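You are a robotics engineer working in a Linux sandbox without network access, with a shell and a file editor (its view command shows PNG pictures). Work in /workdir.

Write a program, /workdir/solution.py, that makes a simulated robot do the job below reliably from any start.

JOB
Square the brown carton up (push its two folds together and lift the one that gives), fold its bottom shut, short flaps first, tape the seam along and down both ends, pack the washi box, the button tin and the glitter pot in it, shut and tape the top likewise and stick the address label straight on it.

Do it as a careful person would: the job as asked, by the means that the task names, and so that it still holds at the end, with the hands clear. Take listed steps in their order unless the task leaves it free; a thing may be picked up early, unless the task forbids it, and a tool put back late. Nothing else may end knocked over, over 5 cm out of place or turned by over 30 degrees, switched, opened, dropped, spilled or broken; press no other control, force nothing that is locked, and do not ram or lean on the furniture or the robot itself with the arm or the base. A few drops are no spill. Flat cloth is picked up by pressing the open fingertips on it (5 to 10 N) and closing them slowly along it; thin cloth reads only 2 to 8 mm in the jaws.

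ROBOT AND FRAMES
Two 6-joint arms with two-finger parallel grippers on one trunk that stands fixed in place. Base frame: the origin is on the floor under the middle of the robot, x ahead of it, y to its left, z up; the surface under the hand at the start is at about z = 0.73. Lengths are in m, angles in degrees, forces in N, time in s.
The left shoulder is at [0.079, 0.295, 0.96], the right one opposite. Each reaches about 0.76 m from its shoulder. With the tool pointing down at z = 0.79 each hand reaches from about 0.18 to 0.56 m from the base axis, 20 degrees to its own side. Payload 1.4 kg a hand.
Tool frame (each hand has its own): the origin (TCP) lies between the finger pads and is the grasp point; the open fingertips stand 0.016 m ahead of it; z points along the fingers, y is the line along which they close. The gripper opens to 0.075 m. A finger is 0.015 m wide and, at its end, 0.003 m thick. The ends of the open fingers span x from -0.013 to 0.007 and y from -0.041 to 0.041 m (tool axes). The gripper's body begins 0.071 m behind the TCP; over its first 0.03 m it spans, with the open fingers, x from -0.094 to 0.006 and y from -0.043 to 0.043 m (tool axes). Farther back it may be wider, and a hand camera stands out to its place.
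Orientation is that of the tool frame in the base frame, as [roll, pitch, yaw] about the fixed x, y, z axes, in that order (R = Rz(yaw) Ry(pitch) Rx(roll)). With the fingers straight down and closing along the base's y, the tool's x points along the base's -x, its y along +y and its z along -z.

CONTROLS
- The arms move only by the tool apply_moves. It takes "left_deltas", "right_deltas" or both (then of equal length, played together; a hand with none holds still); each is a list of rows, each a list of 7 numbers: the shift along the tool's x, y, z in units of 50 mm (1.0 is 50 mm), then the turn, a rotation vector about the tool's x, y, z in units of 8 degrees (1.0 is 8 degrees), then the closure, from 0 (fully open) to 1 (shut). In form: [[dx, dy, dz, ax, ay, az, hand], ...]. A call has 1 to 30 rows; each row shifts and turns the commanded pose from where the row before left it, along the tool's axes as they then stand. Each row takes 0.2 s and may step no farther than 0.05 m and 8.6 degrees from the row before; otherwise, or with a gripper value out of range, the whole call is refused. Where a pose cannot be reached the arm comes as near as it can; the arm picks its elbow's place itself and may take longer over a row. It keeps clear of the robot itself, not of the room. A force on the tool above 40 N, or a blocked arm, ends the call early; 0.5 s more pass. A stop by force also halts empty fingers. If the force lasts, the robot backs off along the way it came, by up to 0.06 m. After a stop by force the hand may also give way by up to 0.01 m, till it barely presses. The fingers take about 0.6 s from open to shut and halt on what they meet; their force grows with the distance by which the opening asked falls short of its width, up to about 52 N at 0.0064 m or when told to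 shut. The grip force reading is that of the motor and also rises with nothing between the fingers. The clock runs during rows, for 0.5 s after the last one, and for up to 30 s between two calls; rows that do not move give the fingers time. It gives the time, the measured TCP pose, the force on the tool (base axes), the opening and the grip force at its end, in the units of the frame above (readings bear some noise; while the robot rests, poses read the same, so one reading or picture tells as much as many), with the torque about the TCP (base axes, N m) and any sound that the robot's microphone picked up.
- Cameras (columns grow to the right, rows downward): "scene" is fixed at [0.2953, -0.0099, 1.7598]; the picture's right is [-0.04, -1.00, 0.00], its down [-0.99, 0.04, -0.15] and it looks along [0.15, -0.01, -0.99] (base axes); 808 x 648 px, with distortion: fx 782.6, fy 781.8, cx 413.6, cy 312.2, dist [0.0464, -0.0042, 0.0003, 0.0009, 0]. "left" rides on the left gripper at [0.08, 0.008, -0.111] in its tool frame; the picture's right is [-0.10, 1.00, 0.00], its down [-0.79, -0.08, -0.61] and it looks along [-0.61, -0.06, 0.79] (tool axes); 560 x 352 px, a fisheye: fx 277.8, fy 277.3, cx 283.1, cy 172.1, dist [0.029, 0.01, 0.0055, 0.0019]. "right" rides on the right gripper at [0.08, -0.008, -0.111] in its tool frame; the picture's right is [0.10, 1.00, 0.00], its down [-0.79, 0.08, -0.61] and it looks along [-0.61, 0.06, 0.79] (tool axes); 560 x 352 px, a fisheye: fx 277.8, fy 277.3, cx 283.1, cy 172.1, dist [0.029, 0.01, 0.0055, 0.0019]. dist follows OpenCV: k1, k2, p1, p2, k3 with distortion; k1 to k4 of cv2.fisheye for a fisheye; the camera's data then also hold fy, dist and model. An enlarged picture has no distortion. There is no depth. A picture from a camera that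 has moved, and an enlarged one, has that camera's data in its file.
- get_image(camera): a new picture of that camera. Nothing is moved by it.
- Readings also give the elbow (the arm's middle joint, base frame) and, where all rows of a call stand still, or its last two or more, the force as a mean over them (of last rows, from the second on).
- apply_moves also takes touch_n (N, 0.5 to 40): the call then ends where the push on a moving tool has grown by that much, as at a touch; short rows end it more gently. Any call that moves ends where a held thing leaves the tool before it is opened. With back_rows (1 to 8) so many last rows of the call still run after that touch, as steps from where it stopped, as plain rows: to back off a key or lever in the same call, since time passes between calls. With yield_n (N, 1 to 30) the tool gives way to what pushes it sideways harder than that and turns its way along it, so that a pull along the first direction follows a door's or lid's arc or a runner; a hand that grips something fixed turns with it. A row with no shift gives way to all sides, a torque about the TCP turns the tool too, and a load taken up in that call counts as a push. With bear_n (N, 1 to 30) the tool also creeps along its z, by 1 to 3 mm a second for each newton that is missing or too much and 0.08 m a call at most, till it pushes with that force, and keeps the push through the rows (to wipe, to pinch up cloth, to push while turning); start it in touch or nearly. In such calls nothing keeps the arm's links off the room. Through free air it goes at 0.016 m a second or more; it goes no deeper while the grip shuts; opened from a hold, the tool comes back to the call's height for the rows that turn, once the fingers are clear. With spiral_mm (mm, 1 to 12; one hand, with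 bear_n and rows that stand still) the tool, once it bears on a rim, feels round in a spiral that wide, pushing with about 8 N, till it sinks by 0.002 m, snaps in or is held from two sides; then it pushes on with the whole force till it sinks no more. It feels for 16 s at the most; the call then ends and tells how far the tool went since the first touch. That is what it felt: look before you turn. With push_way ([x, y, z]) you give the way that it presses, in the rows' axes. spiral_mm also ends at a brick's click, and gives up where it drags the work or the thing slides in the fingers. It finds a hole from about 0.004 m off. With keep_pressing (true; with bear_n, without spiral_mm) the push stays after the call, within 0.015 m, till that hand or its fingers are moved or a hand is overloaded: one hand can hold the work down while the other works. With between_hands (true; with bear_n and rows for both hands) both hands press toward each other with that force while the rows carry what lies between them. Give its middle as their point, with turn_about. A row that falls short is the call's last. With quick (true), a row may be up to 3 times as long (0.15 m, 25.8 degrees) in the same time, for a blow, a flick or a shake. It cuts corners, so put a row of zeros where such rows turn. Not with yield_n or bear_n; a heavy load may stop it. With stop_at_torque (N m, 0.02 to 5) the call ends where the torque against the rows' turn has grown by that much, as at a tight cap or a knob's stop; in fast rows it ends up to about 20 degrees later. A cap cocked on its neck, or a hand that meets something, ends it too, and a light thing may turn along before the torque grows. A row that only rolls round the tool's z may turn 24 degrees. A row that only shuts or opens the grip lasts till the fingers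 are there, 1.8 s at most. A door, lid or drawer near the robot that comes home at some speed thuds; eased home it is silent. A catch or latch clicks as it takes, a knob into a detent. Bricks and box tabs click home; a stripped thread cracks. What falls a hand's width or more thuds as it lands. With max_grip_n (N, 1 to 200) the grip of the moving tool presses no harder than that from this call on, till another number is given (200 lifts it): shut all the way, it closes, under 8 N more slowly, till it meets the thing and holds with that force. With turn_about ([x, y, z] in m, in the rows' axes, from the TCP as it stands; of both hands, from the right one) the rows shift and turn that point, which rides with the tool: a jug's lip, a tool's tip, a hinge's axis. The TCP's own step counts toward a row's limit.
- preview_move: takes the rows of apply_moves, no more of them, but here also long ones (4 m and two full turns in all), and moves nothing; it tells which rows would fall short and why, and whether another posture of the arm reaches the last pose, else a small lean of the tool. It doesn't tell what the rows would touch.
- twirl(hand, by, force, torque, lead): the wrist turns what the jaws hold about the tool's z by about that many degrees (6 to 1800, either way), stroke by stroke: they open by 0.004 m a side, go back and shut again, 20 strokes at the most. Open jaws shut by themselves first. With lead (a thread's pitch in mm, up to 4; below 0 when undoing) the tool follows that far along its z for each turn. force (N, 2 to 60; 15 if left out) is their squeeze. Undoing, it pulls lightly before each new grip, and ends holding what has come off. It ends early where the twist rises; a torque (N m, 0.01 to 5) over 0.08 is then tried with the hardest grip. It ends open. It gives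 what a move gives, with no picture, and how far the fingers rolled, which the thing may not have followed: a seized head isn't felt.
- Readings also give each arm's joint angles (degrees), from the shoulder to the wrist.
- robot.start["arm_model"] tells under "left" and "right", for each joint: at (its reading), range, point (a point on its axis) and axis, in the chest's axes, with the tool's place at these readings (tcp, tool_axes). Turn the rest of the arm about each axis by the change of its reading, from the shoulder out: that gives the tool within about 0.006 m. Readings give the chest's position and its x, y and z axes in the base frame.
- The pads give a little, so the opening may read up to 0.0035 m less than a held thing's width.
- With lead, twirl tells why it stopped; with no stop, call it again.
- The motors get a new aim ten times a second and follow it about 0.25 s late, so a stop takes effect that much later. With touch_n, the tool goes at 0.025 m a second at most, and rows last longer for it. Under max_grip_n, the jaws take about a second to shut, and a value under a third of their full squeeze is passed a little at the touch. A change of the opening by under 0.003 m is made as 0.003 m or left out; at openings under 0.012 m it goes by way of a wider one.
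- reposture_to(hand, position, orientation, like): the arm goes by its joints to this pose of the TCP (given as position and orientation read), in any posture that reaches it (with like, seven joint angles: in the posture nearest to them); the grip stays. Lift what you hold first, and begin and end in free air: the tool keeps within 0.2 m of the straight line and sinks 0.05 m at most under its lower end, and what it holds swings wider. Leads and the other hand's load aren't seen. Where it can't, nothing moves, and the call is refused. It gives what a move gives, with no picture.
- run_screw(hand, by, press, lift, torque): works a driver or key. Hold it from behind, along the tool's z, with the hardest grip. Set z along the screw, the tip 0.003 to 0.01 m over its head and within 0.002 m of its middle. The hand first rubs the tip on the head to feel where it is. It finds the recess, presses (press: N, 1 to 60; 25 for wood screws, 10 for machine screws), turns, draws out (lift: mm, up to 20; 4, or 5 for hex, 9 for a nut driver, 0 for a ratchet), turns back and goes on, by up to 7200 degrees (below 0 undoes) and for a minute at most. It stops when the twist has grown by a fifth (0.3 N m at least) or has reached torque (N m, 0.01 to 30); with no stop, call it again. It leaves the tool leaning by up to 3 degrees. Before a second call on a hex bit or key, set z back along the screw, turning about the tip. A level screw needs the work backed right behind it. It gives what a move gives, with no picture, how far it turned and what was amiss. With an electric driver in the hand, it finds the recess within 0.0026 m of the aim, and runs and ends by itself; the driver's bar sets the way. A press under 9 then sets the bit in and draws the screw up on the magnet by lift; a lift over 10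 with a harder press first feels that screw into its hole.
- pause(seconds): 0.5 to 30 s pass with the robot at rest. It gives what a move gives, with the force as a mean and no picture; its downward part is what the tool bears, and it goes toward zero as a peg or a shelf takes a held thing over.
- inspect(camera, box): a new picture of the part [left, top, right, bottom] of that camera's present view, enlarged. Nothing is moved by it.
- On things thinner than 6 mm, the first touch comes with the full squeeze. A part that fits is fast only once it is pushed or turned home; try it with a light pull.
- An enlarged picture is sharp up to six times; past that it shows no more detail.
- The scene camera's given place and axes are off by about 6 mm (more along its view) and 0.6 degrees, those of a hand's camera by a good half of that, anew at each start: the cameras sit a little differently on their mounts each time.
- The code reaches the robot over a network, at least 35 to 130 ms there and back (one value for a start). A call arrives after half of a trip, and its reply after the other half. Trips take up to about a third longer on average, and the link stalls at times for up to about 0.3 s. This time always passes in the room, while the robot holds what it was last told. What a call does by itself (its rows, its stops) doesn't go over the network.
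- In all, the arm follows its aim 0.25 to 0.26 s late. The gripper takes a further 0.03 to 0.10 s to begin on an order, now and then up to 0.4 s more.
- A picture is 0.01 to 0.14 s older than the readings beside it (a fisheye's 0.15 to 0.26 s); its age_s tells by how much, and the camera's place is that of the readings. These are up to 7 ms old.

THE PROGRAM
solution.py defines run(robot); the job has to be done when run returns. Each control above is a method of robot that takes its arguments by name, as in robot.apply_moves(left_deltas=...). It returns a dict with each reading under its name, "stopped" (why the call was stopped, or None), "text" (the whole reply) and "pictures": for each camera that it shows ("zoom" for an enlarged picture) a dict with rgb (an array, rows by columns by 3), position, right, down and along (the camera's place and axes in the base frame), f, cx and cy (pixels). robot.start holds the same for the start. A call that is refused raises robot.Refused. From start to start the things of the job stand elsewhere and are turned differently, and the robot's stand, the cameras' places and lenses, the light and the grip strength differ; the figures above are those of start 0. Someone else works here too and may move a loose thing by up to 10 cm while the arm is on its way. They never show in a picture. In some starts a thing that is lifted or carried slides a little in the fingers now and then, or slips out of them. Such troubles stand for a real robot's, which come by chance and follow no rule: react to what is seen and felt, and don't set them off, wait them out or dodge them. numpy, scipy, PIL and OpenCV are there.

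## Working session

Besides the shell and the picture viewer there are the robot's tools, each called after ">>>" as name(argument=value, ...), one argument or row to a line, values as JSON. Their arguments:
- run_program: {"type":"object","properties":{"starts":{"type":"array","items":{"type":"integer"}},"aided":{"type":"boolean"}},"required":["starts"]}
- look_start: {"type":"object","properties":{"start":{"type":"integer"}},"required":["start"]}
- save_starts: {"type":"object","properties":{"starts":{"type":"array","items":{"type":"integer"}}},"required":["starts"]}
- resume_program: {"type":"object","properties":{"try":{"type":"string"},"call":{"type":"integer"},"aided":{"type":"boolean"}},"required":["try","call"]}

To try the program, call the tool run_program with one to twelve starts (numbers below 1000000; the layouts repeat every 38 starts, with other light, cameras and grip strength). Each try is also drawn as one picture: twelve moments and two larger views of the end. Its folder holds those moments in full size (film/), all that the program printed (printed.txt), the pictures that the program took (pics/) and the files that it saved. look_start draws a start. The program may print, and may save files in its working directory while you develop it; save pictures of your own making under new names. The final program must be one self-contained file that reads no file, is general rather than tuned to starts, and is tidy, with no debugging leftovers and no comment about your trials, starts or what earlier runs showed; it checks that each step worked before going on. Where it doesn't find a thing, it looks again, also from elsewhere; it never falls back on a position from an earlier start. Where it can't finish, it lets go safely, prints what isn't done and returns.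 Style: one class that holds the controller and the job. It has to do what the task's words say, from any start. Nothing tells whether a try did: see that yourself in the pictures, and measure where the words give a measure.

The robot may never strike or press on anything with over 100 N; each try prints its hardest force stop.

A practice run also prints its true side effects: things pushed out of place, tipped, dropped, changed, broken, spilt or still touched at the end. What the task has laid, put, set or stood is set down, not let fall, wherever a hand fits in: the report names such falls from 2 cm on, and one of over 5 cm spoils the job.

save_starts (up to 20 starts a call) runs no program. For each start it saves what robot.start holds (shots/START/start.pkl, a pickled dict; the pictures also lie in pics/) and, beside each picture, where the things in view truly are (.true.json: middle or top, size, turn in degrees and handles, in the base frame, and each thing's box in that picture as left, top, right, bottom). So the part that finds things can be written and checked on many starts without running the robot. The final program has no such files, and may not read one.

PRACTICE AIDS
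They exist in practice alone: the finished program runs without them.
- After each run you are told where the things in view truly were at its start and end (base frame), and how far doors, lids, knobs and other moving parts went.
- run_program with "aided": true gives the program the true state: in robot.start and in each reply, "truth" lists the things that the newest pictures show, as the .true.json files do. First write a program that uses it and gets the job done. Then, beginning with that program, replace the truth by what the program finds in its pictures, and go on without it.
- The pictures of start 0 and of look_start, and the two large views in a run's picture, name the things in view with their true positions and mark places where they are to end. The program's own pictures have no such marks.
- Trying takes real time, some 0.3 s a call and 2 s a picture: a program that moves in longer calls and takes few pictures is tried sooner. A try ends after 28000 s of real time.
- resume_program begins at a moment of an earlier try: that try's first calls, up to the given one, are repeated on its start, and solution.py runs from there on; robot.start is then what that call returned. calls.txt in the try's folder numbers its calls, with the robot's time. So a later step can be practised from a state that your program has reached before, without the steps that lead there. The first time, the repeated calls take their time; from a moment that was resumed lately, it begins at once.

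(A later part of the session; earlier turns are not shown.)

```bash
cd /workdir; cat dev/fl; cat dev/wrap.py; ls runs | tail -30; dev/fl 124_start118 160 200
```

```text
#!/bin/bash
# compact log: dev/fl RUN FROM TO  (lag and force of each hand, flap angles of the upper end)
cd /workdir; python3 - "$@" <<'P'
import sys,re
run,a,b=sys.argv[1],int(sys.argv[2]),int(sys.argv[3]);on=False;cur=None;line='';lev=sys.argv[4] if len(sys.argv)>4 else 'B'
for l in open(f'runs/{run}/log.txt'):
    l=re.sub(r'\[ +','[',re.sub(r' +',' ',l)).strip()
    m=re.match(r'(\d+) ',l)
    if m: on=a<=int(m.group(1))<=b
    if not on: continue
    m=re.match(r'(\d+) \d+ (\S+) (\w) (\[.*?\]) e (\[.*?\]) \[.*?\] F (\[.*?\]) o (\d+) m (-?\d+)(.*)',l)
    w=re.match(r'wall (\S+) B \[(.*?)\] T \[(.*?)\] \[(.*?)\] (\S+) (\S+)',l)
    if m:
        if m.group(1)!=cur: line and print(line);line=f'{m.group(1)} {m.group(2)[-7:]}';cur=m.group(1)
        q=re.search(r'up to (\d+)',m.group(9))
        line+=f' {m.group(3)} e{m.group(5)} F{m.group(6)}'+(f' m{m.group(8)}' if int(m.group(8))<5 else '')+(' L'+q.group(1) if q and m.group(3)=='r' else ' STOP' if 'stopped' in m.group(9) else '')
    elif w: line+=f" | {w.group(2+(lev=='T'))} {w.group(4).replace('0.','')} {w.group(5)[:-2]}"
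    elif l.startswith(('carton','trouble')):
        line and print(line);line=l[:70];cur=None
        if l.startswith('carton'): lev=l[7]
print(line)
P

# ---------------------------------------------------------------- dev
import pickle, glob, copy
np.set_printoptions(precision=3,suppress=True,linewidth=220)
Gun.__reduce__=Block.__reduce__=lambda g:(tuple,(list(g),))
class Proxy:
    def __init__(s,robot,dev): s._r=robot;s._d=dev;s.start=robot.start;s.Refused=robot.Refused
    def __getattr__(s,k):
        f=getattr(s._r,k)
        def call(**kw):
            r=f(**kw);s._d.n+=1;s._d.after(k,kw,r);s._d.save();return r
        return call
SKIP={'robot','now','f','sf','n','start'}
class Dev(Packer):
    aided=True
    def __init__(s,robot,run=None,call=0,old=False):
        s.n=call;ME[:]=[s];s._lf=open('looks.pkl','wb');s.f=open('log.txt','w');s.sf=open('state.pkl','wb');s.truth={};s.watch=True
        for t in robot.start.get('truth',[]): s.truth[t['name']]=t
        Packer.__init__(s,Proxy(robot,s))
        if run:
            f=open(glob.glob(f'/workdir/runs/{run}/state.pkl')[0],'rb');now=s.truth
            if 1:
                try:
                    while True:
                        n,d,r=pickle.load(f)
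                        if n==call: s.__dict__.update(d);st=r
                except EOFError: pass
            if hasattr(s,'things'): s.things={n:Block(*q) for n,q in s.things.items()}
            for k in('gun','gun_rest','gun_home'):
                g=getattr(s,k,None)
                if g: setattr(s,k,gun_at(*g[0][:2],*g[1:]))
            s.truth.update(now if type(robot).__name__!='Fake' else {})
            if type(robot).__name__=='Fake': robot.set(s.aim);s.now=dict(robot.r)
    def save(s):
        pickle.dump((s.n,{k:({n:tuple(q) for n,q in v.items()} if k=='things' else v) for k,v in s.__dict__.items() if k not in SKIP and not k.startswith('_') and not callable(v)},{k:v for k,v in s.now.items() if k not in('pictures','text','truth','arm_model')}),s.sf);s.sf.flush()
    def log(s,*a): print(*a,file=s.f,flush=True)
    def after(s,name,kw,r):
        for t in r.get('truth',[]): s.truth[t['name']]=t
        s._last=r.get('truth',[])
        if name in('get_image','inspect') and not s.fake(): s.note(name,kw,r)
        if name=='reposture_to': return s.log(f'{s.n:3d} {name}',r['text'][:150].replace('\n',' '))
        if name!='apply_moves': return s.log(f'{s.n:3d} {name}',*[v for v in kw.values()])
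        import sys
        f=sys._getframe(2)
        while f.f_code.co_name in('play','move','swing','shift','grip','trim','through','lift'): last=f.f_code.co_name;f=f.f_back
        s.now=r
        for h in HANDS:
            if h+'_deltas' not in kw: continue
            p,R=s.pose(h);t=p+R@s.pivot[h];a=s.goal[h]
            s.log(f"{s.n:3d} {r['clock']:.0f} {f.f_code.co_name[:9]}:{last[:2]} {h[0]}",np.round(t*1000).astype(int),'e',np.round((t-a[0]-a[1]@s.pivot[h])*1000).astype(int),np.round(turn_vector(R@a[1].T)).astype(int),'F',np.round(r[h+'_contact_force']).astype(int),'o',round(r[h+'_opening']*1000),'m',round(margin(h,*s.aim[h])),r['stopped'] or '',*[f'{k[:70]}:{str(v)[:90]}' for k,v in r.items() if k not in('stopped','text','clock','truth','pictures','arm_model') and not k.startswith(('left_','right_','chest')) and 'allow' not in k and 'so far' not in k])
        if s.watch and 'truth' in r: s.angles()
    def angles(s):
        T=s.truth;n=lambda k:round(T.get('brown carton '+k,{}).get('now',-999));t=T.get('brown carton',{})
        line=' '.join(map(str,['      wall',n('left wall'),'B',[n(k+' bottom flap') for k in('left','right','front','back')],'T',[n(k+' top flap') for k in('left','right','front','back')],T.get('brown carton inside',{}).get('top'),t.get('yaw'),t.get('tilt')])).replace(', ',',')
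        if line!=getattr(s,'_line',''): s.log(line);s._line=line
    def fake(s): return type(s.robot._r).__name__=='Fake'
    def note(s,name,kw,r):
        import sys
        f=sys._getframe(2);names=[]
        while f and len(names)<6: names.append(f.f_code.co_name);f=f.f_back
        names=[n for n in names if n not in('look','glance','call','after','<lambda>','views','search')]
        pickle.dump(dict(n=s.n,by=names,cam=kw.get('camera'),kind=name,truth=r.get('truth'),all=copy.deepcopy(s.truth),pose={h:s.pose(h) for h in HANDS},opening={h:s.now[h+'_opening'] for h in HANDS},
            **{k:getattr(s,k,None) for k in('middle','yaw','place','gun','level','flaps','hold','wood','eye_error','label')},things={n:tuple(q) for n,q in s.things.items()}),s._lf);s._lf.flush()
    def true_rim(s,z):
        c=[];T={t['name']:t for t in s._last};ref=s.truth['brown carton inside']['top'] if 'brown carton inside' in T else None
        if 'brown carton inside' in T: t=T['brown carton inside'];c=[(np.array(t['top']),t['yaw'])]
        W={n:np.array(t['centre']) for n,t in T.items() if n=='brown carton' or n.startswith('brown') and(n.endswith('wall') or n.endswith('flap'))}
        if ref is None: ref=np.mean(list(W.values()),0)
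        for n,t in T.items():
            if n=='brown carton': yaw=t['yaw'];d=0.0817*turn(Z,yaw)@Y
            elif n.startswith('brown') and n.endswith('wall'):
                v=np.array(t['centre'])-t['pivot'];yaw=np.degrees(np.arctan2(v[1],v[0]));d=turn(Z,yaw)@Y*(0.0817 if 'back' in n else 0.1117);yaw+=0 if 'back' in n else 90
            else: continue
            c.append((min((np.array(t['centre'])+k*d for k in(1,-1)),key=lambda p:np.linalg.norm((p-ref)[:2])),yaw))
        if not c:
            for n,t in T.items():
                if n.endswith('flap') and('front' in n or 'back' in n) and t['pivot'][2]>z-0.02:
                    v=np.array(t['centre'])-t['pivot'];d=unit(v*[1,1,0]);c.append((np.array(t['pivot'])+0.0817*d,np.degrees(np.arctan2(d[1],d[0]))+90))
        y0=c[0][1];return np.r_[np.mean([p for p,_ in c],0)[:2],z],wrap(y0+np.mean([wrap(y-y0,180) for _,y in c])+90,180)
    def seen(s): return {t['name']:t for t in getattr(s,'_last',[])}
    def find_carton(s,*levels):
        if s.fake():
            s.park();c=s.look();first=not hasattr(s,'level');s.level=levels[-1] if levels else s.level;t=s.truth.get('brown carton',{'centre':[.45,-.1],'yaw':-90})
            if s.level==LYING: s.middle,s.yaw=(np.r_[t['centre'][:2],TABLE],t['yaw']+90) if not hasattr(s,'_slid') else (s._slid,0)
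            else: s.middle=np.r_[(s.place if levels==(LYING,UPENDED) else s.things['carton'].top)[:2],s.level]
            s.shear=90;s.flaps=np.array([60,60,60,60.]) if hasattr(s,'_folded') else np.array([60,60,0,0.])*hasattr(s,'_short');s.things['carton']=carton_block(s.middle,s.yaw,s.shear,s.flaps);return c
        c=Packer.find_carton(s,*levels);T=s.seen();e=''
        try:
            if s.level==LYING: t=T['brown carton'];m,y=np.array(t['centre']),t['yaw']+90
            else: m,y=s.true_rim(s.level)
            e=f'err {mm(s.middle-m)[:2]} {wrap(s.yaw-y,180):.1f}'
        except Exception: pass
        s.log('      carton',{LYING:'L',UPENDED:'B',UPRIGHT:'T'}[s.level],mm(s.middle)[:2],round(s.yaw),round(s.shear),s.flaps.astype(int),e);s.angles();return c
    def slide_flat(s,p): Packer.slide_flat(s,p);s._slid=p
    def fold_long_flaps(s): Packer.fold_long_flaps(s);s._folded=1
    def turn_over(s,*a): Packer.turn_over(s,*a);s.__dict__.pop('_folded',0);s.__dict__.pop('_short',0)
    def fold_short_flaps(s): Packer.fold_short_flaps(s);s._short=1
    def slide(s,place,by):
        a=Packer.slide(s,place,by)
        if s.fake(): s.yaw=wrap(s.yaw+a,180)
        return a
    def calibrate(s):
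        Packer.calibrate(s);s.log('      eye',mm(s.eye_error),'edge',s.edge)
        if s.fake(): s.eye_error*=0
    def roll_up_end(s):
        try: return Packer.roll_up_end(s)
        except InterruptedError:
            if s.fake(): return -0.125
            raise
    def insist(s,what,step,*a):
        def st():
            try: step()
            except InterruptedError as e: s.log('      trouble',what,str(e)[:70]);raise
        Packer.insist(s,what,st,*a)
    def half_taped(s):
        COVER.clear();r=Packer.half_taped(s) or s.fake();s.log('      taped',r,COVER,mm(s.track));return r
    def find_label(s):
        if s.fake(): t=s.truth['address label'];s.search=lambda *a:(np.r_[t['centre'][:2],LABEL_HEIGHT],t['yaw'])
        Packer.find_label(s);t=s.seen().get('address label');s.log('      label',mm(s.label[0])[:2],round(s.label[1]),Q,*(('err',mm(s.label[0]-t['centre']),round(wrap(s.label[1]-t['yaw']),1)) if t else ()))
    def find_thing(s,n):
        if s.fake():
            if not hasattr(s,'place'): t=s.truth[n];s.things[n]=Block(np.r_[t['centre'][:2],MAT+GOODS[n][2]],t['yaw'],GOODS[n])
        else: Packer.find_thing(s,n)
    def is_packed(s,n):
        r=Packer.is_packed(s,n) or s.fake();s.log('      packed',n,r);return r
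    def draw_near(s,name,*a):
        s.log('      draw near',name,a[0],mm(s.things[name].top),round(s.things[name].yaw));Packer.draw_near(s,name,*a);s.log('      drawn',mm(s.things[name].top),round(s.things[name].yaw))
        if s.fake(): print('draw',name);print(mm(s.things[name].top))
    def plan_label(s,*a):
        r=Packer.plan_label(s,*a);t=(r[0][0],*map(int,r[0][1:]),mm(r[1])[:2],np.round(r[2]));s.log('      label plan',*t)
        if s.fake(): print('label',*t)
        return r
    def recover(s): s.log('      recover');Packer.recover(s)
    def go(s,*steps):
        try:
            for k in steps: getattr(s,k)() if isinstance(k,str) else k()
            s.park()
        except (RuntimeError,InterruptedError) as e: print('STOP',str(e)[:100]);s.recover()
        except Exception as e:
            import traceback;s.log(traceback.format_exc());print('CRASH',repr(e)[:150],traceback.extract_tb(e.__traceback__)[-1][1:3])
    def onward(s,first):
        A='prepare open_carton close_bottom turn_carton_over pack_goods close_top stick_label put_gun_back'.split();return A[A.index(first):]
def resume(robot,cases,cls=None):
    """cases: {(run, call): steps(b)}; picks the one whose time agrees with the start."""
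    def off(k): return abs(float([l for l in open(f'/workdir/runs/{k[0]}/calls.txt') if l.split()[0]==str(k[1])][0].split()[1])-robot.start['clock'])
    import os
    k=list(cases)[int(os.environ.get('K',0))] if type(robot).__name__=='Fake' else min(cases,key=off)
    b=(cls or Dev)(robot,*k);v=cases[k];b.go(*(v.split() if isinstance(v,str) else v(b)))
mm=lambda v:np.round(np.array(v)*1000).astype(int)
Q=0;COVER=[];ME=[]
def _wrap():
    g=globals();f0,f1,f2,f3=fit_solids,fit_thing,fit_label,tape_cover
    def solids(*a): r=f0(*a);g['Q']=round(float(r[1]),2);return r
    def thing(c,n,near,reach,*a):
        s=ME[0]
        if s.fake(): return s.things[n]
        b=f1(c,n,near,reach,*a);t=s.seen().get(n);s.log('      thing',n[:6],c.get('model','scene')[:5],b and mm(b.top)[:2],Q,*(('err',b and mm(b.top-t['centre']-GOODS[n][2]/2*Z),b and n[0]=='w' and round(wrap(b.yaw-t['yaw'],180)) or '',t.get('tilt') or '') if t else ()));return b
    def label(c,m,y):
        s=ME[0]
        if s.fake(): return m[0],y
        r=f2(c,m,y);m=m[0];t=s.seen().get('address label');s.log('      LABEL',r and (mm(r[0]-m)[:2],round(r[1]-y,1)),Q,*(('true',mm(t['centre']-m),round(wrap(t['yaw']-y,180),1),t.get('tilt')) if t else ()));return r
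    def held(c,m,y,l,f=fit_held_carton):
        s=ME[0]
        if s.fake(): return m,y
        r=f(c,m,y,l);e=''
        try: t=s.true_rim(l);e=f'err {mm(r[0]-t[0])[:2]} {wrap(r[1]-t[1],180):.1f}'
        except Exception: pass
        s.log('      held',mm(r[0]-m)[:2],round(r[1]-y,1),e);return r
    g['fit_held_carton']=held
    def gun(c,e,f=fit_gun):
        s=ME[0]
        if s.fake(): t=s.truth.get('red tape gun',{});return e if s.gun_home else gun_at(*t['handles'][0][:2],t['yaw']) if 'handles' in t else gun_at(0.456,-0.455,-21)
        r=f(c,e);t=s.seen().get('red tape gun',{})
        s.log('      gun',*((r.stance,mm(r.handle)[:2],round(r.yaw)) if r else ('None',)),*((('err',mm(r.handle-t['handles'][0]),round(wrap(r.yaw-t['yaw']))) if r else ('true',mm(t['handles'][0]),t['yaw']))+(t.get('tilt'),) if 'handles' in t else ()))
        if getattr(s,'cheat',0) and 'handles' in t:
            k=t.get('tilt',0);T=gun_at(*t['handles'][0][:2],t['yaw'],'flat' if k<45 else 'flipped' if k>135 else 'on its nose')
            if not r or np.linalg.norm(r.handle-T.handle)>.04 or abs(wrap(r.yaw-T.yaw))>15 or r.stance[:3]!=T.stance[:3]: s.log('      gun CHEAT');return T
        return r
    g['fit_gun']=gun
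    def cover(c,p): r=f3(c,p);COVER.append(round(float(r),2));return r
    g.update(fit_solids=solids,fit_thing=thing,fit_label=label,tape_cover=cover)
_wrap()
106_start149
107_start118
108_start120
109_start149
110_start148
111_start148
112_start159
112_start160
112_start161
112_start162
112_start163
112_start164
112_start165
112_start166
112_start167
112_start168
112_start169
112_start170
113_start168
114_start167
115_start168
116_start163
117_start118
118_start163
119_start118
120_start167
121_start163
122_start118
123_start163
124_start118
carton B [493 -194] -3 90 [0 0 -2 -4] err [3 5] 0.4 | 0,0,0,-5 49,-199,901 -93
161 shor:sw l e[2 3 -1] F[3 -1 1] r e[-2 0 0] F[-7 4 -4]
162 shor:mo l e[-5 3 1] F[0 1 2] r e[-5 3 4] F[0 1 2]
163 shor:tr l e[1 -1 -1] F[-8 5 -3] r e[-1 1 -1] F[-6 2 -2]
164 shor:th l e[5 4 -1] F[4 2 4] r e[1 -8 -6] F[5 -6 3] | 42,46,0,-5 493,-196,901 -94
165 shor:th l e[8 -15 6] F[-5 1 0] r e[1 7 2] F[2 1 4] | 127,138,0,-5 491,-196,901 -94
166 urge:mo l e[4 -2 -4] F[-6 2 0] r e[0 3 0] F[-5 3 1] | 141,142,0,-5 49,-195,901 -93
168 shor:th l e[7 -3 -4] F[2 -1 -1] m3 r e[5 -3 -4] F[-8 1 -3] | 86,86,0,-6 491,-196,901 -93
169 park:sw l e[2 -3 0] F[1 0 1] r e[0 3 -1] F[0 -3 2]
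carton B [494 -193] -3 88 [90 86 -2 -4] err [3 3] 0.1
171 far_:sw l e[2 1 0] F[-7 6 -4] r e[0 0 0] F[1 1 2] m4 | 86,86,0,-6 491,-196,901 -93
172 far_:mo l e[-4 2 3] F[0 1 2] r e[-4 0 0] F[-8 1 -2]
173 far_:tr l e[3 -2 0] F[-7 6 -3] r e[4 0 1] F[-2 -1 0]
174 far_:mo l e[3 -11 10] F[-8 3 6] r e[6 1 -2] F[10 1 2] | 88,86,51,3 479,-197,901 -94
175 far_:mo l e[4 -11 10] F[0 -2 13] r e[3 3 -2] F[11 1 2] | 88,86,51,15 479,-197,901 -94
176 far_:mo l e[5 -11 10] F[-9 4 9] r e[3 4 -2] F[10 1 4] | 88,86,51,24 479,-197,901 -94
177 far_:mo l e[5 -11 10] F[-5 -2 10] r e[2 4 1] F[5 0 4] | 88,86,51,26 479,-197,901 -94
178 far_:mo l e[5 -11 10] F[-1 -3 13] r e[3 5 5] F[2 0 6] | 88,86,51,28 479,-197,901 -94
179 far_:mo l e[5 -11 10] F[-7 2 10] r e[8 5 6] F[0 -1 6] | 88,86,51,27 479,-197,901 -94
180 far_:mo l e[5 -11 10] F[-4 -2 10] r e[17 5 8] F[5 -1 7] | 88,86,51,26 479,-197,901 -94
181 far_:mo l e[1 -10 9] F[-12 3 8] r e[25 3 6] F[3 1 8] | 88,86,52,24 475,-197,901 -94
182 far_:mo l e[-5 -9 8] F[2 -3 11] r e[30 -1 2] F[0 1 9] | 88,87,55,21 471,-197,901 -94
183 far_:mo l e[6 -4 8] F[-8 7 20] | 89,89,84,14 468,-195,901 -100
185 long:mo l e[3 -2 -5] F[-1 1 -4] r e[-2 1 -4] F[2 0 -2] | 87,87,50,12 452,-191,901 -105
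186 park:sw l e[2 -2 1] F[1 -1 2] r e[0 -1 1] F[0 -2 2]
carton B [452 -186] -15 90 [90 88 52 10] err [0 5] 0.4
188 lide:sw l e[-4 5 -3] F[-6 2 -2] r e[-2 -2 -1] F[-5 3 -2]
189 lide:mo l e[-6 4 -1] F[0 1 2] r e[-8 1 1] F[-1 0 2]
190 lide:tr l e[0 -1 0] F[-5 4 0] r e[1 -1 -3] F[-3 2 0]
191 lide:mo l e[19 15 -4] F[-3 13 3] r e[-1 -14 -10] F[1 -12 2] | 87,87,50,12 461,-19,901 -108
192 lide:th l e[4 -1 -4] F[5 -4 -1] r e[6 -3 -2] F[-6 3 0] | 88,86,50,12 474,-208,901 -79
193 lide:mo l e[10 -6 -1] F[0 0 -2] r e[9 -3 -2] F[-6 4 -1] m4
194 park:sw l e[3 -2 2] F[1 0 2] r e[1 4 -2] F[-1 -2 2]
carton B [475 -204] 12 89 [90 90 50 12] err [1 4] 1.0
196 far_:sw l e[0 3 -1] F[-4 5 -4] m4 r e[-1 -2 -1] F[2 1 1] m4
197 far_:mo l e[-4 7 -7] F[5 -7 2] r e[-5 -1 1] F[0 -1 2]
198 far_:tr l e[2 -2 -1] F[2 -4 0] r e[0 0 -1] F[-8 0 -2]
199 far_:mo l e[5 -6 7] F[-6 5 -1] r e[2 1 -5] F[8 1 2] | 88,86,50,12 468,-21,901 -79
200 far_:mo l e[7 -4 4] F[-7 5 0] r e[-3 1 -5] F[8 1 1] | 88,86,52,17 458,-21,901 -82
```

```bash
cd /workdir; sed -n '/def fold_short_flaps/,$p' src_ctx18/40_carton.py; cat dev/foldstat.py; python3 dev/foldstat.py 100
```

```text
    def fold_short_flaps(self):
        def station(angle, radius=0.06):
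            return {hand: tip(self.at(0, SIDE[hand] * (0.111 - radius * sin(angle)), radius * cos(angle)),
                              leaning(hand, 28, 15)) for hand in HANDS}

        self.closure.update(left=SHUT, right=SHUT)
        self.swing(**station(-30, 0.11))
        self.move(**station(-35))
        self.trim(*HANDS)
        self.through([station(angle) for angle in range(-20, 41, 15)], 0.012)
        if (self.lag('left') - self.lag('right')) @ turn(Z, self.yaw) @ Y > 0.05:
            self.through([station(-35), station(-30, 0.11)])
            raise InterruptedError('the short flaps are jammed')
        self.through([station(angle) for angle in range(55, 131, 15)], 0.012)
        self.wait(5)
        self.through([station(angle) for angle in (100, 70, 40)] + [station(20, 0.12)])

    def fold_long_flaps(self):
        """The right hand holds the short flaps down till the near flap covers them, then fetches the far one."""
        def near(angle, radius=0.066, force=0, lean=0):
            return (*tip(self.at(radius * sin(angle) - 0.086, 0.058, radius * cos(angle)), leaning('left', 32, lean, self.yaw)),
                    force * turn(Z, self.yaw) @ [cos(angle), 0, -sin(angle)])

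        def tilting():
            return [near(-19, 0.061), near(-6, 0.052), near(20, 0.05), near(56, 0.056)]

        def closing():
            return [near(60, 0.062, 2), near(68, force=4), near(78, force=6), near(92, force=9)]

        def far(angle, radius=0.06, force=0):
            axes = leaning('right', 35, np.interp(angle, [20, 90], [24, 10]), self.yaw)
            return (*tip(self.at(0.086 - radius * sin(angle), 0.03, radius * cos(angle)), axes),
                    force * turn(Z, self.yaw) @ [-cos(angle), 0, -sin(angle)])

        bar, ahead = slanting('right', 50, 10, self.yaw), turn(Z, self.yaw) @ X
        self.closure.update(left=SHUT, right=SHUT)
        if self.flaps[3] > 35:
            self.swing(left=near(-21, 0.14), right=far(20, 0.11))
            self.move(0.012, left=near(-28, 0.085), right=[far(50), far(92, 0.05, 12)])
            self.move(0.008, left=tilting() + closing())
        else:
            if self.flaps[2] > 35:
                self.swing(left=near(20, 0.11))
                self.move(0.012, left=near(50))
            else:
                self.swing(left=near(-21, 0.14), right=tip(self.at(0.03, 0.052, 0.12), bar))
                self.trim(*HANDS)
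                self.move(0.015, left=near(-28, 0.085), right=tip(self.at(0.034, 0.052, -0.022), bar))
                self.middle = self.middle + max(self.lag('right') @ ahead, 0) * (self.level == UPENDED) * ahead
                self.move(0.008, left=tilting(), right=[(*self.goal['right'], -force * ahead) for force in (0, 0, 1, 2)])
                self.move(right=(*tip(self.at(0.04, 0, 0.12), bar), 0 * Z))
            self.swing(right=far(0, 0.13))
            self.move(right=[far(-18, 0.12), far(-36, 0.072), far(-18)])
            self.move(0.008, left=closing(), right=[far(-6, force=2), far(0, force=3), far(0, force=2), far(-3)])
            position, axes, push = near(92, 0.06, 13, 28)
            self.move(0.008, left=(position + np.clip(self.lag('left')[2], -0.01, 0.014) * Z, axes, push))
            pull, lever = (5, 0.058) if self.flaps[2] > 35 else (3, 0.046)
            for angle, force in ((15, 1), (35, 3), (42, 3), (50, 4), (62, 5), (76, 6), (92, 8)):
                position, axes, push = far(angle, np.interp(angle, [15, 50, 76], [0.06, lever, 0.052]), force)
                push -= pull * min(1.4 * cos(angle), 1) * ahead
                self.move(0.012, left=(*self.goal['left'], -0.6 * flat(push) - 15 * Z), right=(position, axes, push))
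                pull = np.clip(pull + 250 * self.lag('right') @ ahead, 0, 12)
        self.wait(10)
        self.move(left=near(25, 0.1, lean=15), right=far(20, 0.11))
import re,glob,sys
for d in sorted(glob.glob('runs/*')):
    n=int(d.split('/')[1][:3])
    if n<int(sys.argv[1]): continue
    try: L=[re.sub(r'\[ +','[',re.sub(r' +',' ',l)).strip() for l in open(d+'/log.txt')]
    except: continue
    car=None;wall=None;i=0
    seq=[]
    for l in L:
        if l.startswith('carton'):
            if seq: print(d[5:],car[7:40].split('] err')[0].rsplit('[',1)[0],car.split('err')[1].rsplit(']',1)[0]+']',' '.join(seq)); seq=[]
            car=l
        m=re.match(r'wall \d+ B \[(.*?)\] T \[(.*?)\] \[(.*?)\] (\S+)',l)
        if m:
            wall=m
            if seq and k in (3,4,5,8):
                fl=m.group(1 if car[7]=='B' else 2).split(',')
                seq.append(f"{k}:{fl[2]},{fl[3]}({int(1000*(float(m.group(3).split(',')[0])-x0)):+d})")
        m=re.match(r'(\d+) \d+ fold_long:\w+ (\w) \[.*?\] e \[(.*?)\].*',l)
        if m:
            if not seq: first=int(m.group(1));seq=['|'];x0=float(wall.group(3).split(',')[0])
            k=int(m.group(1))-first+1
            q=re.search(r'leant on something, up to (\d+)',l)
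            if q and m.group(2)=='r': seq.append(f'L{q.group(1)}')
105_start100 B [447 -190] 2 88   [5 -3] | L6 3:-2,-3(+6) 4:46,-2(+10) 5:43,-2(+13) 8:90,10(+7)
105_start104 B [458 -147] 0 88   [3 -4] | L5 3:-1,-2(+4) 4:41,-1(+9) 5:41,-1(+10) 8:90,8(+2)
105_start104 T [457 -149] 18 90   [2 -1] | L16 3:-1,-2(+2) 4:45,-1(+4) L12 5:36,-6(+17) 8:90,11(+10)
105_start106 B [443 -141] 0 87   [2 0] | 3:-2,-4(+2) 4:40,-4(+8) 5:41,-4(+8) 8:90,7(-3)
105_start106 T [445 -143] 16 90   [-3 3] | L12 3:-1,-10(+1) 4:45,-10(+1) L9 5:44,-5(+3) 8:90,8(+4)
105_start109 B [455 -137] -3 87   [-2 0] | 3:-1,-2(+0) 4:42,-2(+7) 5:40,-2(+7) 8:90,11(+1)
105_start109 T [474 -154] 13 90   [-2 2] | L11 3:-1,-7(+1) 4:48,-8(+1) L8 5:47,-3(+6) 8:90,10(+6)
105_start110 B [458 -138] -2 91   [1 2] | 3:-1,-2(+2) 4:49,-2(+5) 5:49,-2(+7) 8:90,13(+11)
105_start111 B [438 -143] 1 88   [-2 -2] | 3:1,2(+4) 4:43,2(+8) 5:39,2(+10) 8:90,17(+13)
105_start111 B [447 -149] 9 90   [-5 -1] | 5:90,31(+21) 8:90,70(+22)
105_start79 B [460 -185] -2 88   [-3 0] | 3:-1,-1(+1) 4:39,-1(+9) 5:38,-1(+10) 8:90,12(+6)
105_start79 T [467 -190] 15 90   [0 2] | L11 3:-1,-8(+0) 4:48,-10(+1) L9 5:45,-4(+7) 8:90,10(+8)
105_start80 B [485 -199] -4 86   [2 1] | L7 3:-2,-4(+7) 4:36,-4(+12) 5:14,-4(+44) 8:13,-6(+90)
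105_start80 B [477 -204] 13 89   [9 8] | L15 3:10,1(+19) 4:30,2(+23) L12 5:31,-3(+19) 8:28,14(+20)
105_start99 B [471 -198] -5 89   [3 0] | 3:-1,-2(+0) 4:45,-2(+4) 5:44,-2(+8) 8:90,11(+10)
106_start115 B [412 -140] -1 87   [1 -3] | 3:-2,-2(+0) 4:44,-2(+9) 5:40,-2(+9) 8:90,10(+2)
106_start115 T [426 -150] 15 90   [0 0] | L10 3:0,-7(+0) L10 4:50,-7(+1) L9 5:49,-4(+4) 8:90,9(+6)
106_start116 B [457 -137] -5 87   [0 -4] | 3:-1,-2(+0) 4:48,-2(+7) 5:45,-2(+7) 8:90,9(+3)
106_start116 T [473 -153] 14 90   [1 -1] | L12 3:0,-10(+1) L12 4:52,-10(+1) L11 5:50,-4(+6) 8:90,9(+5)
106_start118 B [472 -203] 13 87   [3 2] | L17 3:-1,-5(+14) L15 4:37,-3(+22) L15 5:39,-5(+17) 8:89,6(+7)
106_start118 B [436 -204] 4 91   [1 5] | 4:51,10(+0) 5:90,10(-6) 8:90,26(-14)
106_start118 B [472 -205] 11 90   [2 6] | 5:90,11(-11) 8:90,26(-14)
106_start118 B [471 -206] 10 92   [0 8] | 5:90,12(-11) 8:90,26(-15)
106_start118 B [472 -205] 10 92   [0 8] | 5:90,12(-12) 8:90,25(-16)
106_start118 B [472 -206] 10 92   [0 7] | 5:90,11(-5) 8:90,24(-15)
106_start118 B [470 -206] 11 92   [0 8] | 5:90,12(-11) 8:90,26(-14)
106_start119 B [433 -177] 2 88   [2 -10] | 3:-2,0(+4) 4:40,1(+12) 5:37,1(+14) 8:90,7(-3)
106_start119 T [438 -186] 15 90   [0 -7] | L14 3:-1,-10(+2) L13 4:46,-8(+3) L12 5:41,-6(+14) 8:90,12(+5)
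106_start134 B [439 -201] 2 89   [2 -12] | L9 3:-1,1(+12) L8 4:43,3(+18) L6 5:39,0(+19) 8:90,9(+7)
106_start134 T [438 -207] 14 90   [0 -5] | L18 3:-1,-2(+1) L15 4:46,0(+3) L14 5:40,-2(+15) 8:90,10(+7)
106_start138 B [434 -185] 1 87   [1 -3] | L6 3:-2,-2(+7) L6 4:46,0(+12) L5 5:42,-1(+16) 8:68,18(+25)
106_start138 T [433 -188] 16 90   [-3 0] | L18 3:-9,-2(+2) L16 4:47,-1(+2) L15 5:42,-1(+13) 8:90,13(+10)
106_start141 B [439 -215] 3 91   [-1 -5] | L6 3:-1,1(+8) L6 4:44,2(+14) 5:44,1(+17) 8:90,11(+7)
106_start141 T [446 -215] 13 90   [-1 -3] | L9 3:-1,-12(+0) L10 4:50,-13(+1) L9 5:46,-7(+11) 8:90,12(+10)
106_start143 B [431 -176] 1 88   [-4 -1] | L10 3:-1,-4(+8) L9 4:48,-2(+13) L6 5:44,-4(+14) 8:32,20(+28)
106_start143 B [438 -176] 9 90   [-7 0] | 3:7,91(+46) L9 4:8,91(+59) 5:17,51(+63) 8:24,50(+72)
106_start143 B [436 -177] 9 91   [-7 -1] | 3:90,90(+14) 5:53,53(+5)
106_start143 T [434 -184] 16 90   [-8 -3] | L20 3:-8,-5(+3) L18 4:48,-6(+4) L18 5:43,-2(+14) 8:68,17(+13)
106_start144 B [466 -139] 1 87   [3 3] | 3:-2,-2(+4) 4:43,0(+9) 5:43,0(+11) 8:90,8(+0)
106_start148 B [448 -136] -5 88   [-2 -7] | 3:-1,1(+3) 4:48,1(+6) 5:48,1(+11) 8:90,16(+17)
106_start149 B [441 -143] -1 88   [-1 -4] | 3:-1,-3(+2) 4:47,-3(+7) 5:42,-3(+13) 8:89,16(+13)
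106_start149 T [449 -151] 14 90   [-3 0] | L13 3:-9,-3(+3) L13 4:48,-5(+3) L11 5:45,-2(+9) 8:90,12(+7)
107_start118 B [473 -205] 10 93   [2 9] | L15 3:-2,-6(+14) L14 4:43,-3(+20) L12 5:45,-5(+18) 8:90,8(+11)
107_start118 B [448 -204] 3 91   [0 8] | 5:90,10(-4) 8:90,29(-6)
111_start148 T [455 -157] 2 90   [-3 -6] | L8 3:-4,-4(+0) L8 4:55,-5(+1) L5 5:54,-1(+4) 8:90,7(+7) 8:47,1(+7)
111_start148 T [460 -160] 1 90   [-5 -5] | L8 3:47,-2(+0) L9 4:56,-2(+0) L6 5:60,-1(+1) 8:90,6(+0) 8:50,1(+0)
111_start148 T [463 -165] 0 90   [-2 -5] | L10 3:51,-1(+0) L10 4:63,-3(+0) L9 5:63,-1(+0) 8:90,5(-2) 8:51,1(-2)
111_start148 T [459 -171] -3 90   [-5 -4] | L7 3:53,1(-2) L8 4:60,0(-2) L7 5:61,0(-3) 8:90,6(-3) 8:52,1(-3)
111_start148 T [456 -179] -6 90   [-4 -5] | L5 3:53,1(-1) L8 4:61,0(-1) L7 5:61,0(-1) 8:90,6(-4) 8:52,1(-3)
111_start148 T [458 -152] 9 90   [-5 -5] | L14 3:52,-4(-1) L13 4:67,-3(-1) L13 5:67,-1(-1) 8:90,5(-6) 8:52,1(-6)
111_start148 T [452 -161] 3 90   [-5 -5] | L14 3:52,-3(-2) L13 4:66,-2(-2) L12 5:66,-1(-2) 8:90,6(-6) 8:52,1(-6)
112_start159 B [450 -202] 2 87   [2 -2] | L7 3:-2,2(+10) L7 4:40,4(+16) L6 5:40,1(+14) 8:90,9(+6)
112_start159 T [451 -208] 15 90   [1 4] | L17 3:-1,1(+3) L15 4:43,3(+4) L14 5:36,-1(+16) 8:57,8(+6)
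112_start160 B [473 -131] 1 87   [3 3] | 3:-2,-1(+3) 4:41,-1(+10) 5:40,-1(+11) 8:90,7(-1)
112_start160 T [465 -142] 14 90   [2 6] | L14 3:1,-2(+2) L13 4:45,0(+4) L10 5:37,-3(+16) 8:86,12(+4)
112_start161 B [477 -163] 0 88   [0 -2] | L6 3:-1,-1(+5) L6 4:39,0(+12) L6 5:42,-1(+11) 8:90,10(+2)
112_start162 B [430 -134] 0 87   [4 0] | 3:-2,-2(+1) 4:45,-2(+8) 5:40,-2(+11) 8:90,11(+0)
112_start162 T [442 -147] 16 90   [2 4] | L10 3:0,-11(+2) L10 4:46,-12(+3) L8 5:46,-6(+6) 8:90,8(+7)
112_start163 B [424 -144] -1 88   [-1 -10] | 3:-1,-1(+1) 4:44,-1(+7) 5:44,-1(+9) 8:59,15(+8)
112_start163 B [432 -155] 8 91   [-2 -7] | 3:18,44(+32) 3:21,22(+16)
112_start163 B [447 -158] 13 90   [-2 -7] | 3:22,21(+36) 3:22,20(+35)
112_start163 B [442 -153] 10 90   [-2 -8] | 3:20,20(+40) 3:20,20(+44)
112_start163 B [442 -153] 9 90   [-2 -7] | 3:21,20(+37) 3:21,20(+47)
112_start163 B [442 -153] 9 90   [-1 -8] | 3:21,21(+34) 3:21,21(+45)
112_start163 B [441 -153] 10 90   [-2 -8] | 3:20,22(+42) 3:21,20(+38)
112_start164 B [432 -202] -3 88   [1 -6] | 3:-2,-3(+2) 4:43,-3(+10) 5:41,-3(+12) 8:90,6(+1)
112_start164 T [435 -222] 15 90   [1 -2] | 3:0,-1(+1) 4:42,-1(+1) 5:40,-1(+7) 8:89,9(+3)
112_start165 B [422 -153] -5 87   [1 0] | 3:-1,-2(+4) 4:42,-2(+11) 5:38,-2(+11) 8:90,9(+4)
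112_start165 T [436 -168] 16 90   [0 3] | L13 3:0,-4(+2) L12 4:47,-5(+4) L9 5:43,-1(+12) 8:90,10(+9)
112_start166 B [455 -134] -5 87   [2 -3] | 3:-2,-2(+2) 4:40,-2(+10) 5:37,-2(+9) 8:90,7(+1)
112_start166 T [474 -148] 14 90   [2 2] | L6 3:0,-9(+1) L7 4:49,-10(+1) L8 5:49,-7(+5) 8:79,11(+9)
112_start167 B [434 -137] 1 88   [3 0] | 3:-2,-1(+2) 4:39,-1(+10) 5:40,-1(+10) 8:90,6(+2)
112_start167 T [433 -150] 15 90   [0 4] | L14 3:0,-3(+3) L13 4:41,-4(+3) L10 5:40,-1(+7) 8:87,9(+3)
112_start168 B [425 -147] 1 89   [-4 -8] | 3:-1,-2(+1) 4:46,-2(+7) 5:36,-2(+13) 8:48,-1(+42)
112_start168 B [436 -154] 8 89   [-4 -6] | 3:22,1(+4) 4:44,1(+9) 5:37,0(+16) 8:54,19(+32)
112_start168 B [442 -153] 10 90   [-3 -5] | L6 3:25,8(+8) L7 4:46,10(+13) L4 5:36,5(+27) 8:49,13(+63)
112_start168 B [440 -152] 10 91   [-3 -4] | L7 3:23,17(+10) L7 4:44,18(+15) L6 5:32,10(+34) 8:25,13(+71)
112_start168 B [438 -152] 10 91   [-3 -4] | 3:19,14(+17) L4 4:43,14(+19) 5:26,10(+41) 8:26,14(+60)
112_start168 B [438 -151] 9 91   [-3 -4] | L5 3:19,17(+10) L6 4:44,18(+15) L5 5:34,10(+35)
112_start168 B [439 -153] 10 91   [-4 -4] | L5 3:21,16(+7) L5 4:43,17(+12) 5:35,10(+29) 8:52,28(+31)
112_start169 B [426 -149] 2 89   [-1 -10] | 3:-2,-2(+0) 4:42,-2(+9) 5:38,-1(+12) 8:90,9(-3)
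112_start170 B [440 -157] 0 88   [2 -2] | 3:-1,-1(+1) 4:47,-1(+7) 5:44,-1(+13) 8:58,15(+14)
112_start170 B [451 -167] 7 90   [-2 0] | 3:8,89(+41) L6 4:8,90(+55) 5:18,49(+61) 8:24,49(+67)
112_start170 B [452 -168] 7 91   [-2 0] | 3:90,90(+10) 5:53,53(+5)
117_start118 B [471 -205] 11 91   [-5 6] | 4:52,12(-2) 5:90,12(-5) 8:90,27(-18)
117_start118 B [474 -205] 11 89   [2 5] | 5:85,19(+16) 8:90,26(-13)
117_start118 B [473 -206] 11 90   [2 7] | 5:90,12(+1) 8:90,26(-16)
117_start118 B [471 -206] 11 92   [1 7] | 5:90,13(-1) 8:90,29(-7)
119_start118 B [474 -204] 12 88   [3 2] | 5:90,9(-7) 8:90,23(-21)
119_start118 B [475 -205] 11 91   [3 6] | 4:53,8(-2) 5:90,9(-2) 8:90,26(-13)
119_start118 B [472 -206] 11 92   [1 7] | 5:90,12(+0) 8:90,26(-12)
120_start167 T [431 -148] 17 90   [1 4] | L15 3:0,-1(+3) L14 4:43,0(+4) L10 5:39,-2(+11) 8:86,9(+5)
121_start163 B [423 -143] 0 88   [-1 -10] |
121_start163 B [439 -155] 8 87   [3 -9] |
121_start163 B [436 -155] 8 88   [2 -9] |
121_start163 B [436 -154] 8 88   [0 -9] |
121_start163 B [430 -156] 9 87   [0 -9] |
122_start118 B [496 -193] -4 89   [3 4] |
122_start118 B [475 -204] 12 88   [3 2] |
122_start118 B [466 -207] 10 89   [1 4] |
122_start118 B [469 -207] 11 88   [1 3] |
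122_start118 B [470 -206] 11 89   [1 4] |
122_start118 B [471 -206] 10 89   [2 4] |
122_start118 B [469 -205] 10 89   [1 4] |
123_start163 B [423 -144] -1 88   [-1 -10] |
123_start163 B [435 -156] 8 89   [-1 -9] |
124_start118 B [494 -193] -3 88   [3 3] |
124_start118 B [475 -204] 12 89   [1 4] |
124_start118 B [471 -206] 11 89   [2 4] |
124_start118 B [464 -207] 10 88   [1 3] |
124_start118 B [468 -207] 11 89   [0 4] |
124_start118 B [468 -206] 11 89   [1 3] |
124_start118 B [474 -206] 11 89   [2 4] |
```

```bash
cd /workdir; grep wall runs/111_start148/log.txt | awk '{print $6}' | uniq | tr '\n' ' ' | cut -c1-900; echo; cat src/30_see.py; sed -n 1,75p src/10_geo.py
```

```text
[71,0,-4,-1] [70,0,-4,-1] [70,116,-4,-4] [70,68,-4,-2] [116,100,-4,-4] [117,100,55,-5] [87,88,54,-1] [87,88,54,7] [90,90,90,7] [87,87,47,1] [118,101,47,-2] [118,101,56,-2] [88,88,60,-1] [88,88,61,7] [90,90,90,6] [87,87,50,1] [117,99,51,-1] [118,99,63,-3] [88,88,63,-1] [88,88,63,6] [90,90,90,5] [87,87,51,1] [117,100,53,1] [118,101,60,0] [88,88,61,0] [88,88,62,5] [90,90,90,6] [87,87,52,1] [119,101,53,1] [120,101,61,0] [88,88,61,0] [88,88,62,0] [88,88,62,5] [90,90,90,6] [87,87,52,1] [113,97,52,-4] [114,97,67,-3] [88,88,67,-1] [88,88,68,6] [90,90,90,5] [87,87,52,1] [115,99,52,-3] [116,99,66,-2] [88,88,66,-1] [88,88,66,5] [90,90,90,6] [87,87,52,1] 


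    # Looking

    def develop(self, name, picture):
        """Adds to a picture its tints, as they differ from that of the table."""
        camera = dict(picture, **{key: np.array(picture[key], float) for key in ('position', 'right', 'down', 'along')})
        camera['position'] -= self.eye_error * (name == 'scene')
        if name not in self.wood:
            self.wood[name] = table_tint(camera)
        return dict(camera, tints=tints(camera['rgb']) - self.wood[name])

    def look(self, point=None, size=0.55):
        """A picture of the scene camera, enlarged round a point where one is given."""
        if point is None:
            return self.develop('scene', self.robot.get_image(camera='scene')['pictures']['scene'])
        half = self.eye['f'] * size / 2 / np.linalg.norm(point - self.eye['position']) * np.array([1, 0.85])
        corner = np.clip(project(self.eye, point) - half, 0, np.maximum(self.eye['size'] - 2 * half, 0))
        box = np.r_[corner, np.minimum(corner + 2 * half, self.eye['size'])].astype(int).tolist()
        return self.develop('scene', self.robot.inspect(camera='scene', box=box)['pictures']['zoom'])

    def glance(self, hand):
        return self.develop(hand, self.robot.get_image(camera=hand)['pictures'][hand])

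    def peek(self, hand, target, eye, aslant=38):
        """A picture of a hand's camera, taken from a point toward a target that lies so far aslant of the fingers."""
        lens = axes_from([-sin(aslant), -0.06 * SIDE[hand], cos(aslant)], Z)
        turns = [turn(target - eye, roll) @ axes_from(target - eye, X) @ lens.T for roll in range(0, 360, 15)]
        poses = [(eye - axes @ [0.08, 0.008 * SIDE[hand], -0.111], axes) for axes in turns]
        self.closure[hand] = OPEN
        self.travel(hand, *max(poses, key=lambda pose: min(margin(hand, *pose), 700 * clearance(*pose, self.others()))))
        self.wait(0.5)
        return self.glance(hand)

    def overlook(self, hand, point, aside=0):
        """A picture of a place from above, in which the fingers do not hide it."""
        way = flat(point - BASE[hand])
        eye = point - way + turn(Z, aside) @ unit(way) * np.clip(np.linalg.norm(way) - 0.1, 0.2, 0.4) + 0.37 * Z
        return self.peek(hand, point, eye, 19)

    def views(self, point):
        """Pictures of a place from one side after the other."""
        self.park()
        yield self.look(point, 0.7)
        for aside in (0, -12, 12):
            camera = self.overlook(HANDS[int(point[1] < 0)], point, aside)
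            self.park()
            yield camera

    def search(self, name, fit, point):
        """What a fit finds in the first picture that shows a thing near a point."""
        for camera in self.views(point):
            found = fit(camera, point)
            if found:
                return found
        raise RuntimeError(f'the {name} was not found')

    def survey(self):
        """Learns the table's colour in each camera, and finds the table's edge, the wall and the leaflet."""
        left_view, _ = (self.develop(hand, self.robot.start['pictures'][hand]) for hand in HANDS)
        self.park()
        camera = self.look()
        self.eye = dict(camera, rgb=None, tints=None, size=np.array(camera['rgb'].shape[1::-1]))
        self.edge, self.things['wall'], self.things['leaflet'] = find_room(camera, left_view)

    def calibrate(self):
        """Finds how far the scene camera is off, by where it shows the fingertips in front of the flat carton."""
        errors = []
        for hand, along, heights in (('left', 0.06, (0.2, 0.11)), ('right', -0.2, (0.11, 0.2))):
            self.closure[hand] = SHUT
            ray = unit(self.eye['position'] - self.at(-0.03, along, 0))
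            for height in heights:
                point = self.at(-0.03, along, 0) + ray * height / ray[2]
                poses = [tip(point, leaning(hand, lean, forward)) for lean in range(-45, 46, 15) for forward in (0, 15, 30)]
                self.swing(**{hand: max(poses, key=lambda pose: abs(pose[1][:, 1] @ ray) + min(margin(hand, *pose) - 8, 0))})
                shift = fit_fingers(shrunk(self.look(point, 0.2), 2), *self.pose(hand))
                errors.append(shift - ray * shift[2] / ray[2])
            self.park(hand)
        self.eye_error = np.mean(errors, axis=0)

    def find_carton(self, *levels):
        """Looks how the carton is placed. levels tell how it may be: LYING, UPENDED or UPRIGHT. Returns the picture."""
        self.park()
        masked = [cuboid(*feeder_parts(*self.label)[0]._replace(size=(0.2, 0.35, 0))), *gun_parts(self.gun, self.eye['position'])[1:]]
        for _ in range(3):
            near = self.things['carton'].top
            camera = self.look(np.r_[near[:2], TABLE + 0.09], 0.6)
            fits = {level: fit_tube(camera, masked, near) if level == LYING else fit_carton(camera, masked, level, near)
                    for level in levels or [self.level]}
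            self.level = max(fits, key=lambda level: fits[level][0])
            _, self.middle, self.yaw, self.shear, self.flaps = fits[self.level]
            self.things['carton'] = carton_block(self.middle, self.yaw, self.shear, self.flaps)
            if np.linalg.norm((self.things['carton'].top - near)[:2]) < 0.07:
                break
        return camera

    def expect_carton(self, place):
        self.things['carton'] = self.things['carton']._replace(top=np.r_[place[:2], self.things['carton'].top[2]])

    def find_label(self):
        self.label = self.search('label', fit_feeder, self.label[0])
        self.things['feeder'] = Block(self.label[0] + 0.014 * turn(Z, self.label[1]) @ Y, self.label[1], (0.12, 0.142, 0.075))

    def find_thing(self, name):
        seen = self.search(name, lambda camera, near: fit_thing(camera, name, near, 0.25), self.things[name].top)
        self.things[name] = self.resting(seen, seen.top)

    def resting(self, thing, place):
        """A thing as it stands at a place, on the mat or on the table."""
        on_mat = distance(flat(place), feeder_parts(*self.label)[0]) == 0
        return thing._replace(top=np.r_[place[:2], (MAT if on_mat else TABLE) + thing.size[2]])

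    def sight_gun(self, expected):
        """The gun as it shows from over its handle, or from higher up where that is out of reach."""
        hold = self.best_hold(expected) if expected.stance == 'flat' else None
        if hold is None:
            return fit_gun(self.overlook('right', gun_point(expected, GUN_MIDDLE)), expected)
        self.closure['right'] = OPEN
        self.travel('right', *self.gun_grasp(expected, hold, 0.13))
        self.wait(0.5)
        return fit_gun(self.glance('right'), expected)

    def find_gun(self):
        """Looks for the tape gun where it should be, then all over the right of the table, till two looks agree."""
        for place in (None, (0.45, -0.62), (0.4, -0.45), (0.65, -0.55), (0.35, -0.78), (0.6, -0.75), (0.5, -0.2)):
            guess = fit_gun(self.overlook('right', np.r_[place, TABLE]), gun_at(*place, 0)) if place else self.gun
            for _ in range(3):
                seen = guess and self.sight_gun(guess)
                if seen and np.linalg.norm(seen.handle - guess.handle) < 0.05 and seen.stance[:3] == guess.stance[:3]:
                    self.gun = seen
                    return
                guess = seen
        raise RuntimeError('the tape gun was not found')
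"""Squares up, closes, packs, tapes and labels a carton with two arms."""
from collections import namedtuple
from itertools import product

import cv2
import numpy as np
from scipy import ndimage, optimize
from scipy.spatial.transform import Rotation

X, Y, Z = np.eye(3)
DOWN = np.diag([-1.0, 1.0, -1.0])
HANDS = ('left', 'right')
SIDE = {'left': 1, 'right': -1}
BASE = {hand: np.array([0.06, 0.3 * SIDE[hand], 0.96]) for hand in HANDS}
OPEN, SHUT = 0.0, 1.0
JOINT_RANGE = np.array([[-148, 173], [-88, 118], [2, 175], [-88, 88], [2, 178], [-118, 118]])
STIFFNESS = np.array([300, 300, 300, 25, 14, 12])
FINGERTIP, SPAN = 0.016, 0.075

TABLE = 0.73
HALF_LENGTH, HALF_WIDTH, WALL, FLAP, CARD = 0.1134, 0.0833, 0.096, 0.08, 0.0035
HEADING = 15
ROLLER, ROLLER_RADIUS = np.array([0.231, -0.034, 0.0]), 0.012
GUN_GRIP, GUN_MIDDLE, GUN_WEIGHT = np.array([0.035, 0.0, -0.007]), np.array([0.11, 0.012, 0.0]), 4.9
MAT, FLOOR = TABLE + 0.006, TABLE + 0.008
GOODS = {'washi box': (0.1, 0.046, 0.028), 'button tin': (0.052, 0.052, 0.032), 'glitter pot': (0.042, 0.042, 0.05)}
SLOTS = {'washi box': (-0.032, -0.032, 0), 'button tin': (-0.028, 0.064, -20), 'glitter pot': (0.03, -0.006, 0)}
PUSH_DEPTH, FORK = 0.014, 0.04
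HANDLE_WIDTH, HANDLE_END = 0.022, 0.065
LABEL_HEIGHT, LABEL_OFFSET = TABLE + 0.081, 0.036
LABEL = 0.076, 0.114, 0
GUN_ROLL, ROLL_RADIUS = np.array([0.126, 0.027, 0.0]), 0.0535
# How the tape gun may rest: its roll and pitch, and the height of its handle.
STANCES = {'flat': (0, 0, 0.029), 'flipped': (180, -3, 0.022), 'on its nose': (90, -7, 0.018), 'on its roll': (-90, -20, 0.032)}
GUN_OUTLINE = np.array([ROLLER] + [(x, y, z) for z in (-0.03, 0.03) for x, y in (
    (-0.062, 0), (0.1, 0.078), (0.15, 0.078), (0.245, -0.03), (0.235, -0.047))])
GUN_PLATE = np.array([(x, y, -0.027) for x, y in ((0.048, -0.015), (0.048, 0.04), (0.155, 0.044), (0.241, -0.027), (0.232, -0.037))])
FINGERS = np.array([(x, side * y, z) for side in (1, -1) for x, y, z in (
    (0.007, 0.003, 0.016), (-0.006, 0.003, 0.016), (0.01, 0.009, -0.015), (0.012, 0.016, -0.05), (-0.066, 0.008, -0.05))])
LYING, UPENDED, UPRIGHT = TABLE, TABLE + 0.177, TABLE + 0.097


def unit(vector):
    return np.asarray(vector, float) / np.linalg.norm(vector)


def sin(degrees):
    return np.sin(np.radians(degrees))


def cos(degrees):
    return np.cos(np.radians(degrees))


def wrap(degrees, period=360):
    return (degrees + period / 2) % period - period / 2


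def flat(vector):
    return vector * np.array([1, 1, 0])


def bearing(vector):
    return np.degrees(np.arctan2(vector[1], vector[0]))


def turn(axis, degrees):
    x, y, z = unit(axis)
    cross = np.array([[0, -z, y], [z, 0, -x], [-y, x, 0]])
    return np.eye(3) + sin(degrees) * cross + (1 - cos(degrees)) * cross @ cross


def turn_vector(axes):
    return Rotation.from_matrix(axes).as_rotvec(degrees=True)
```

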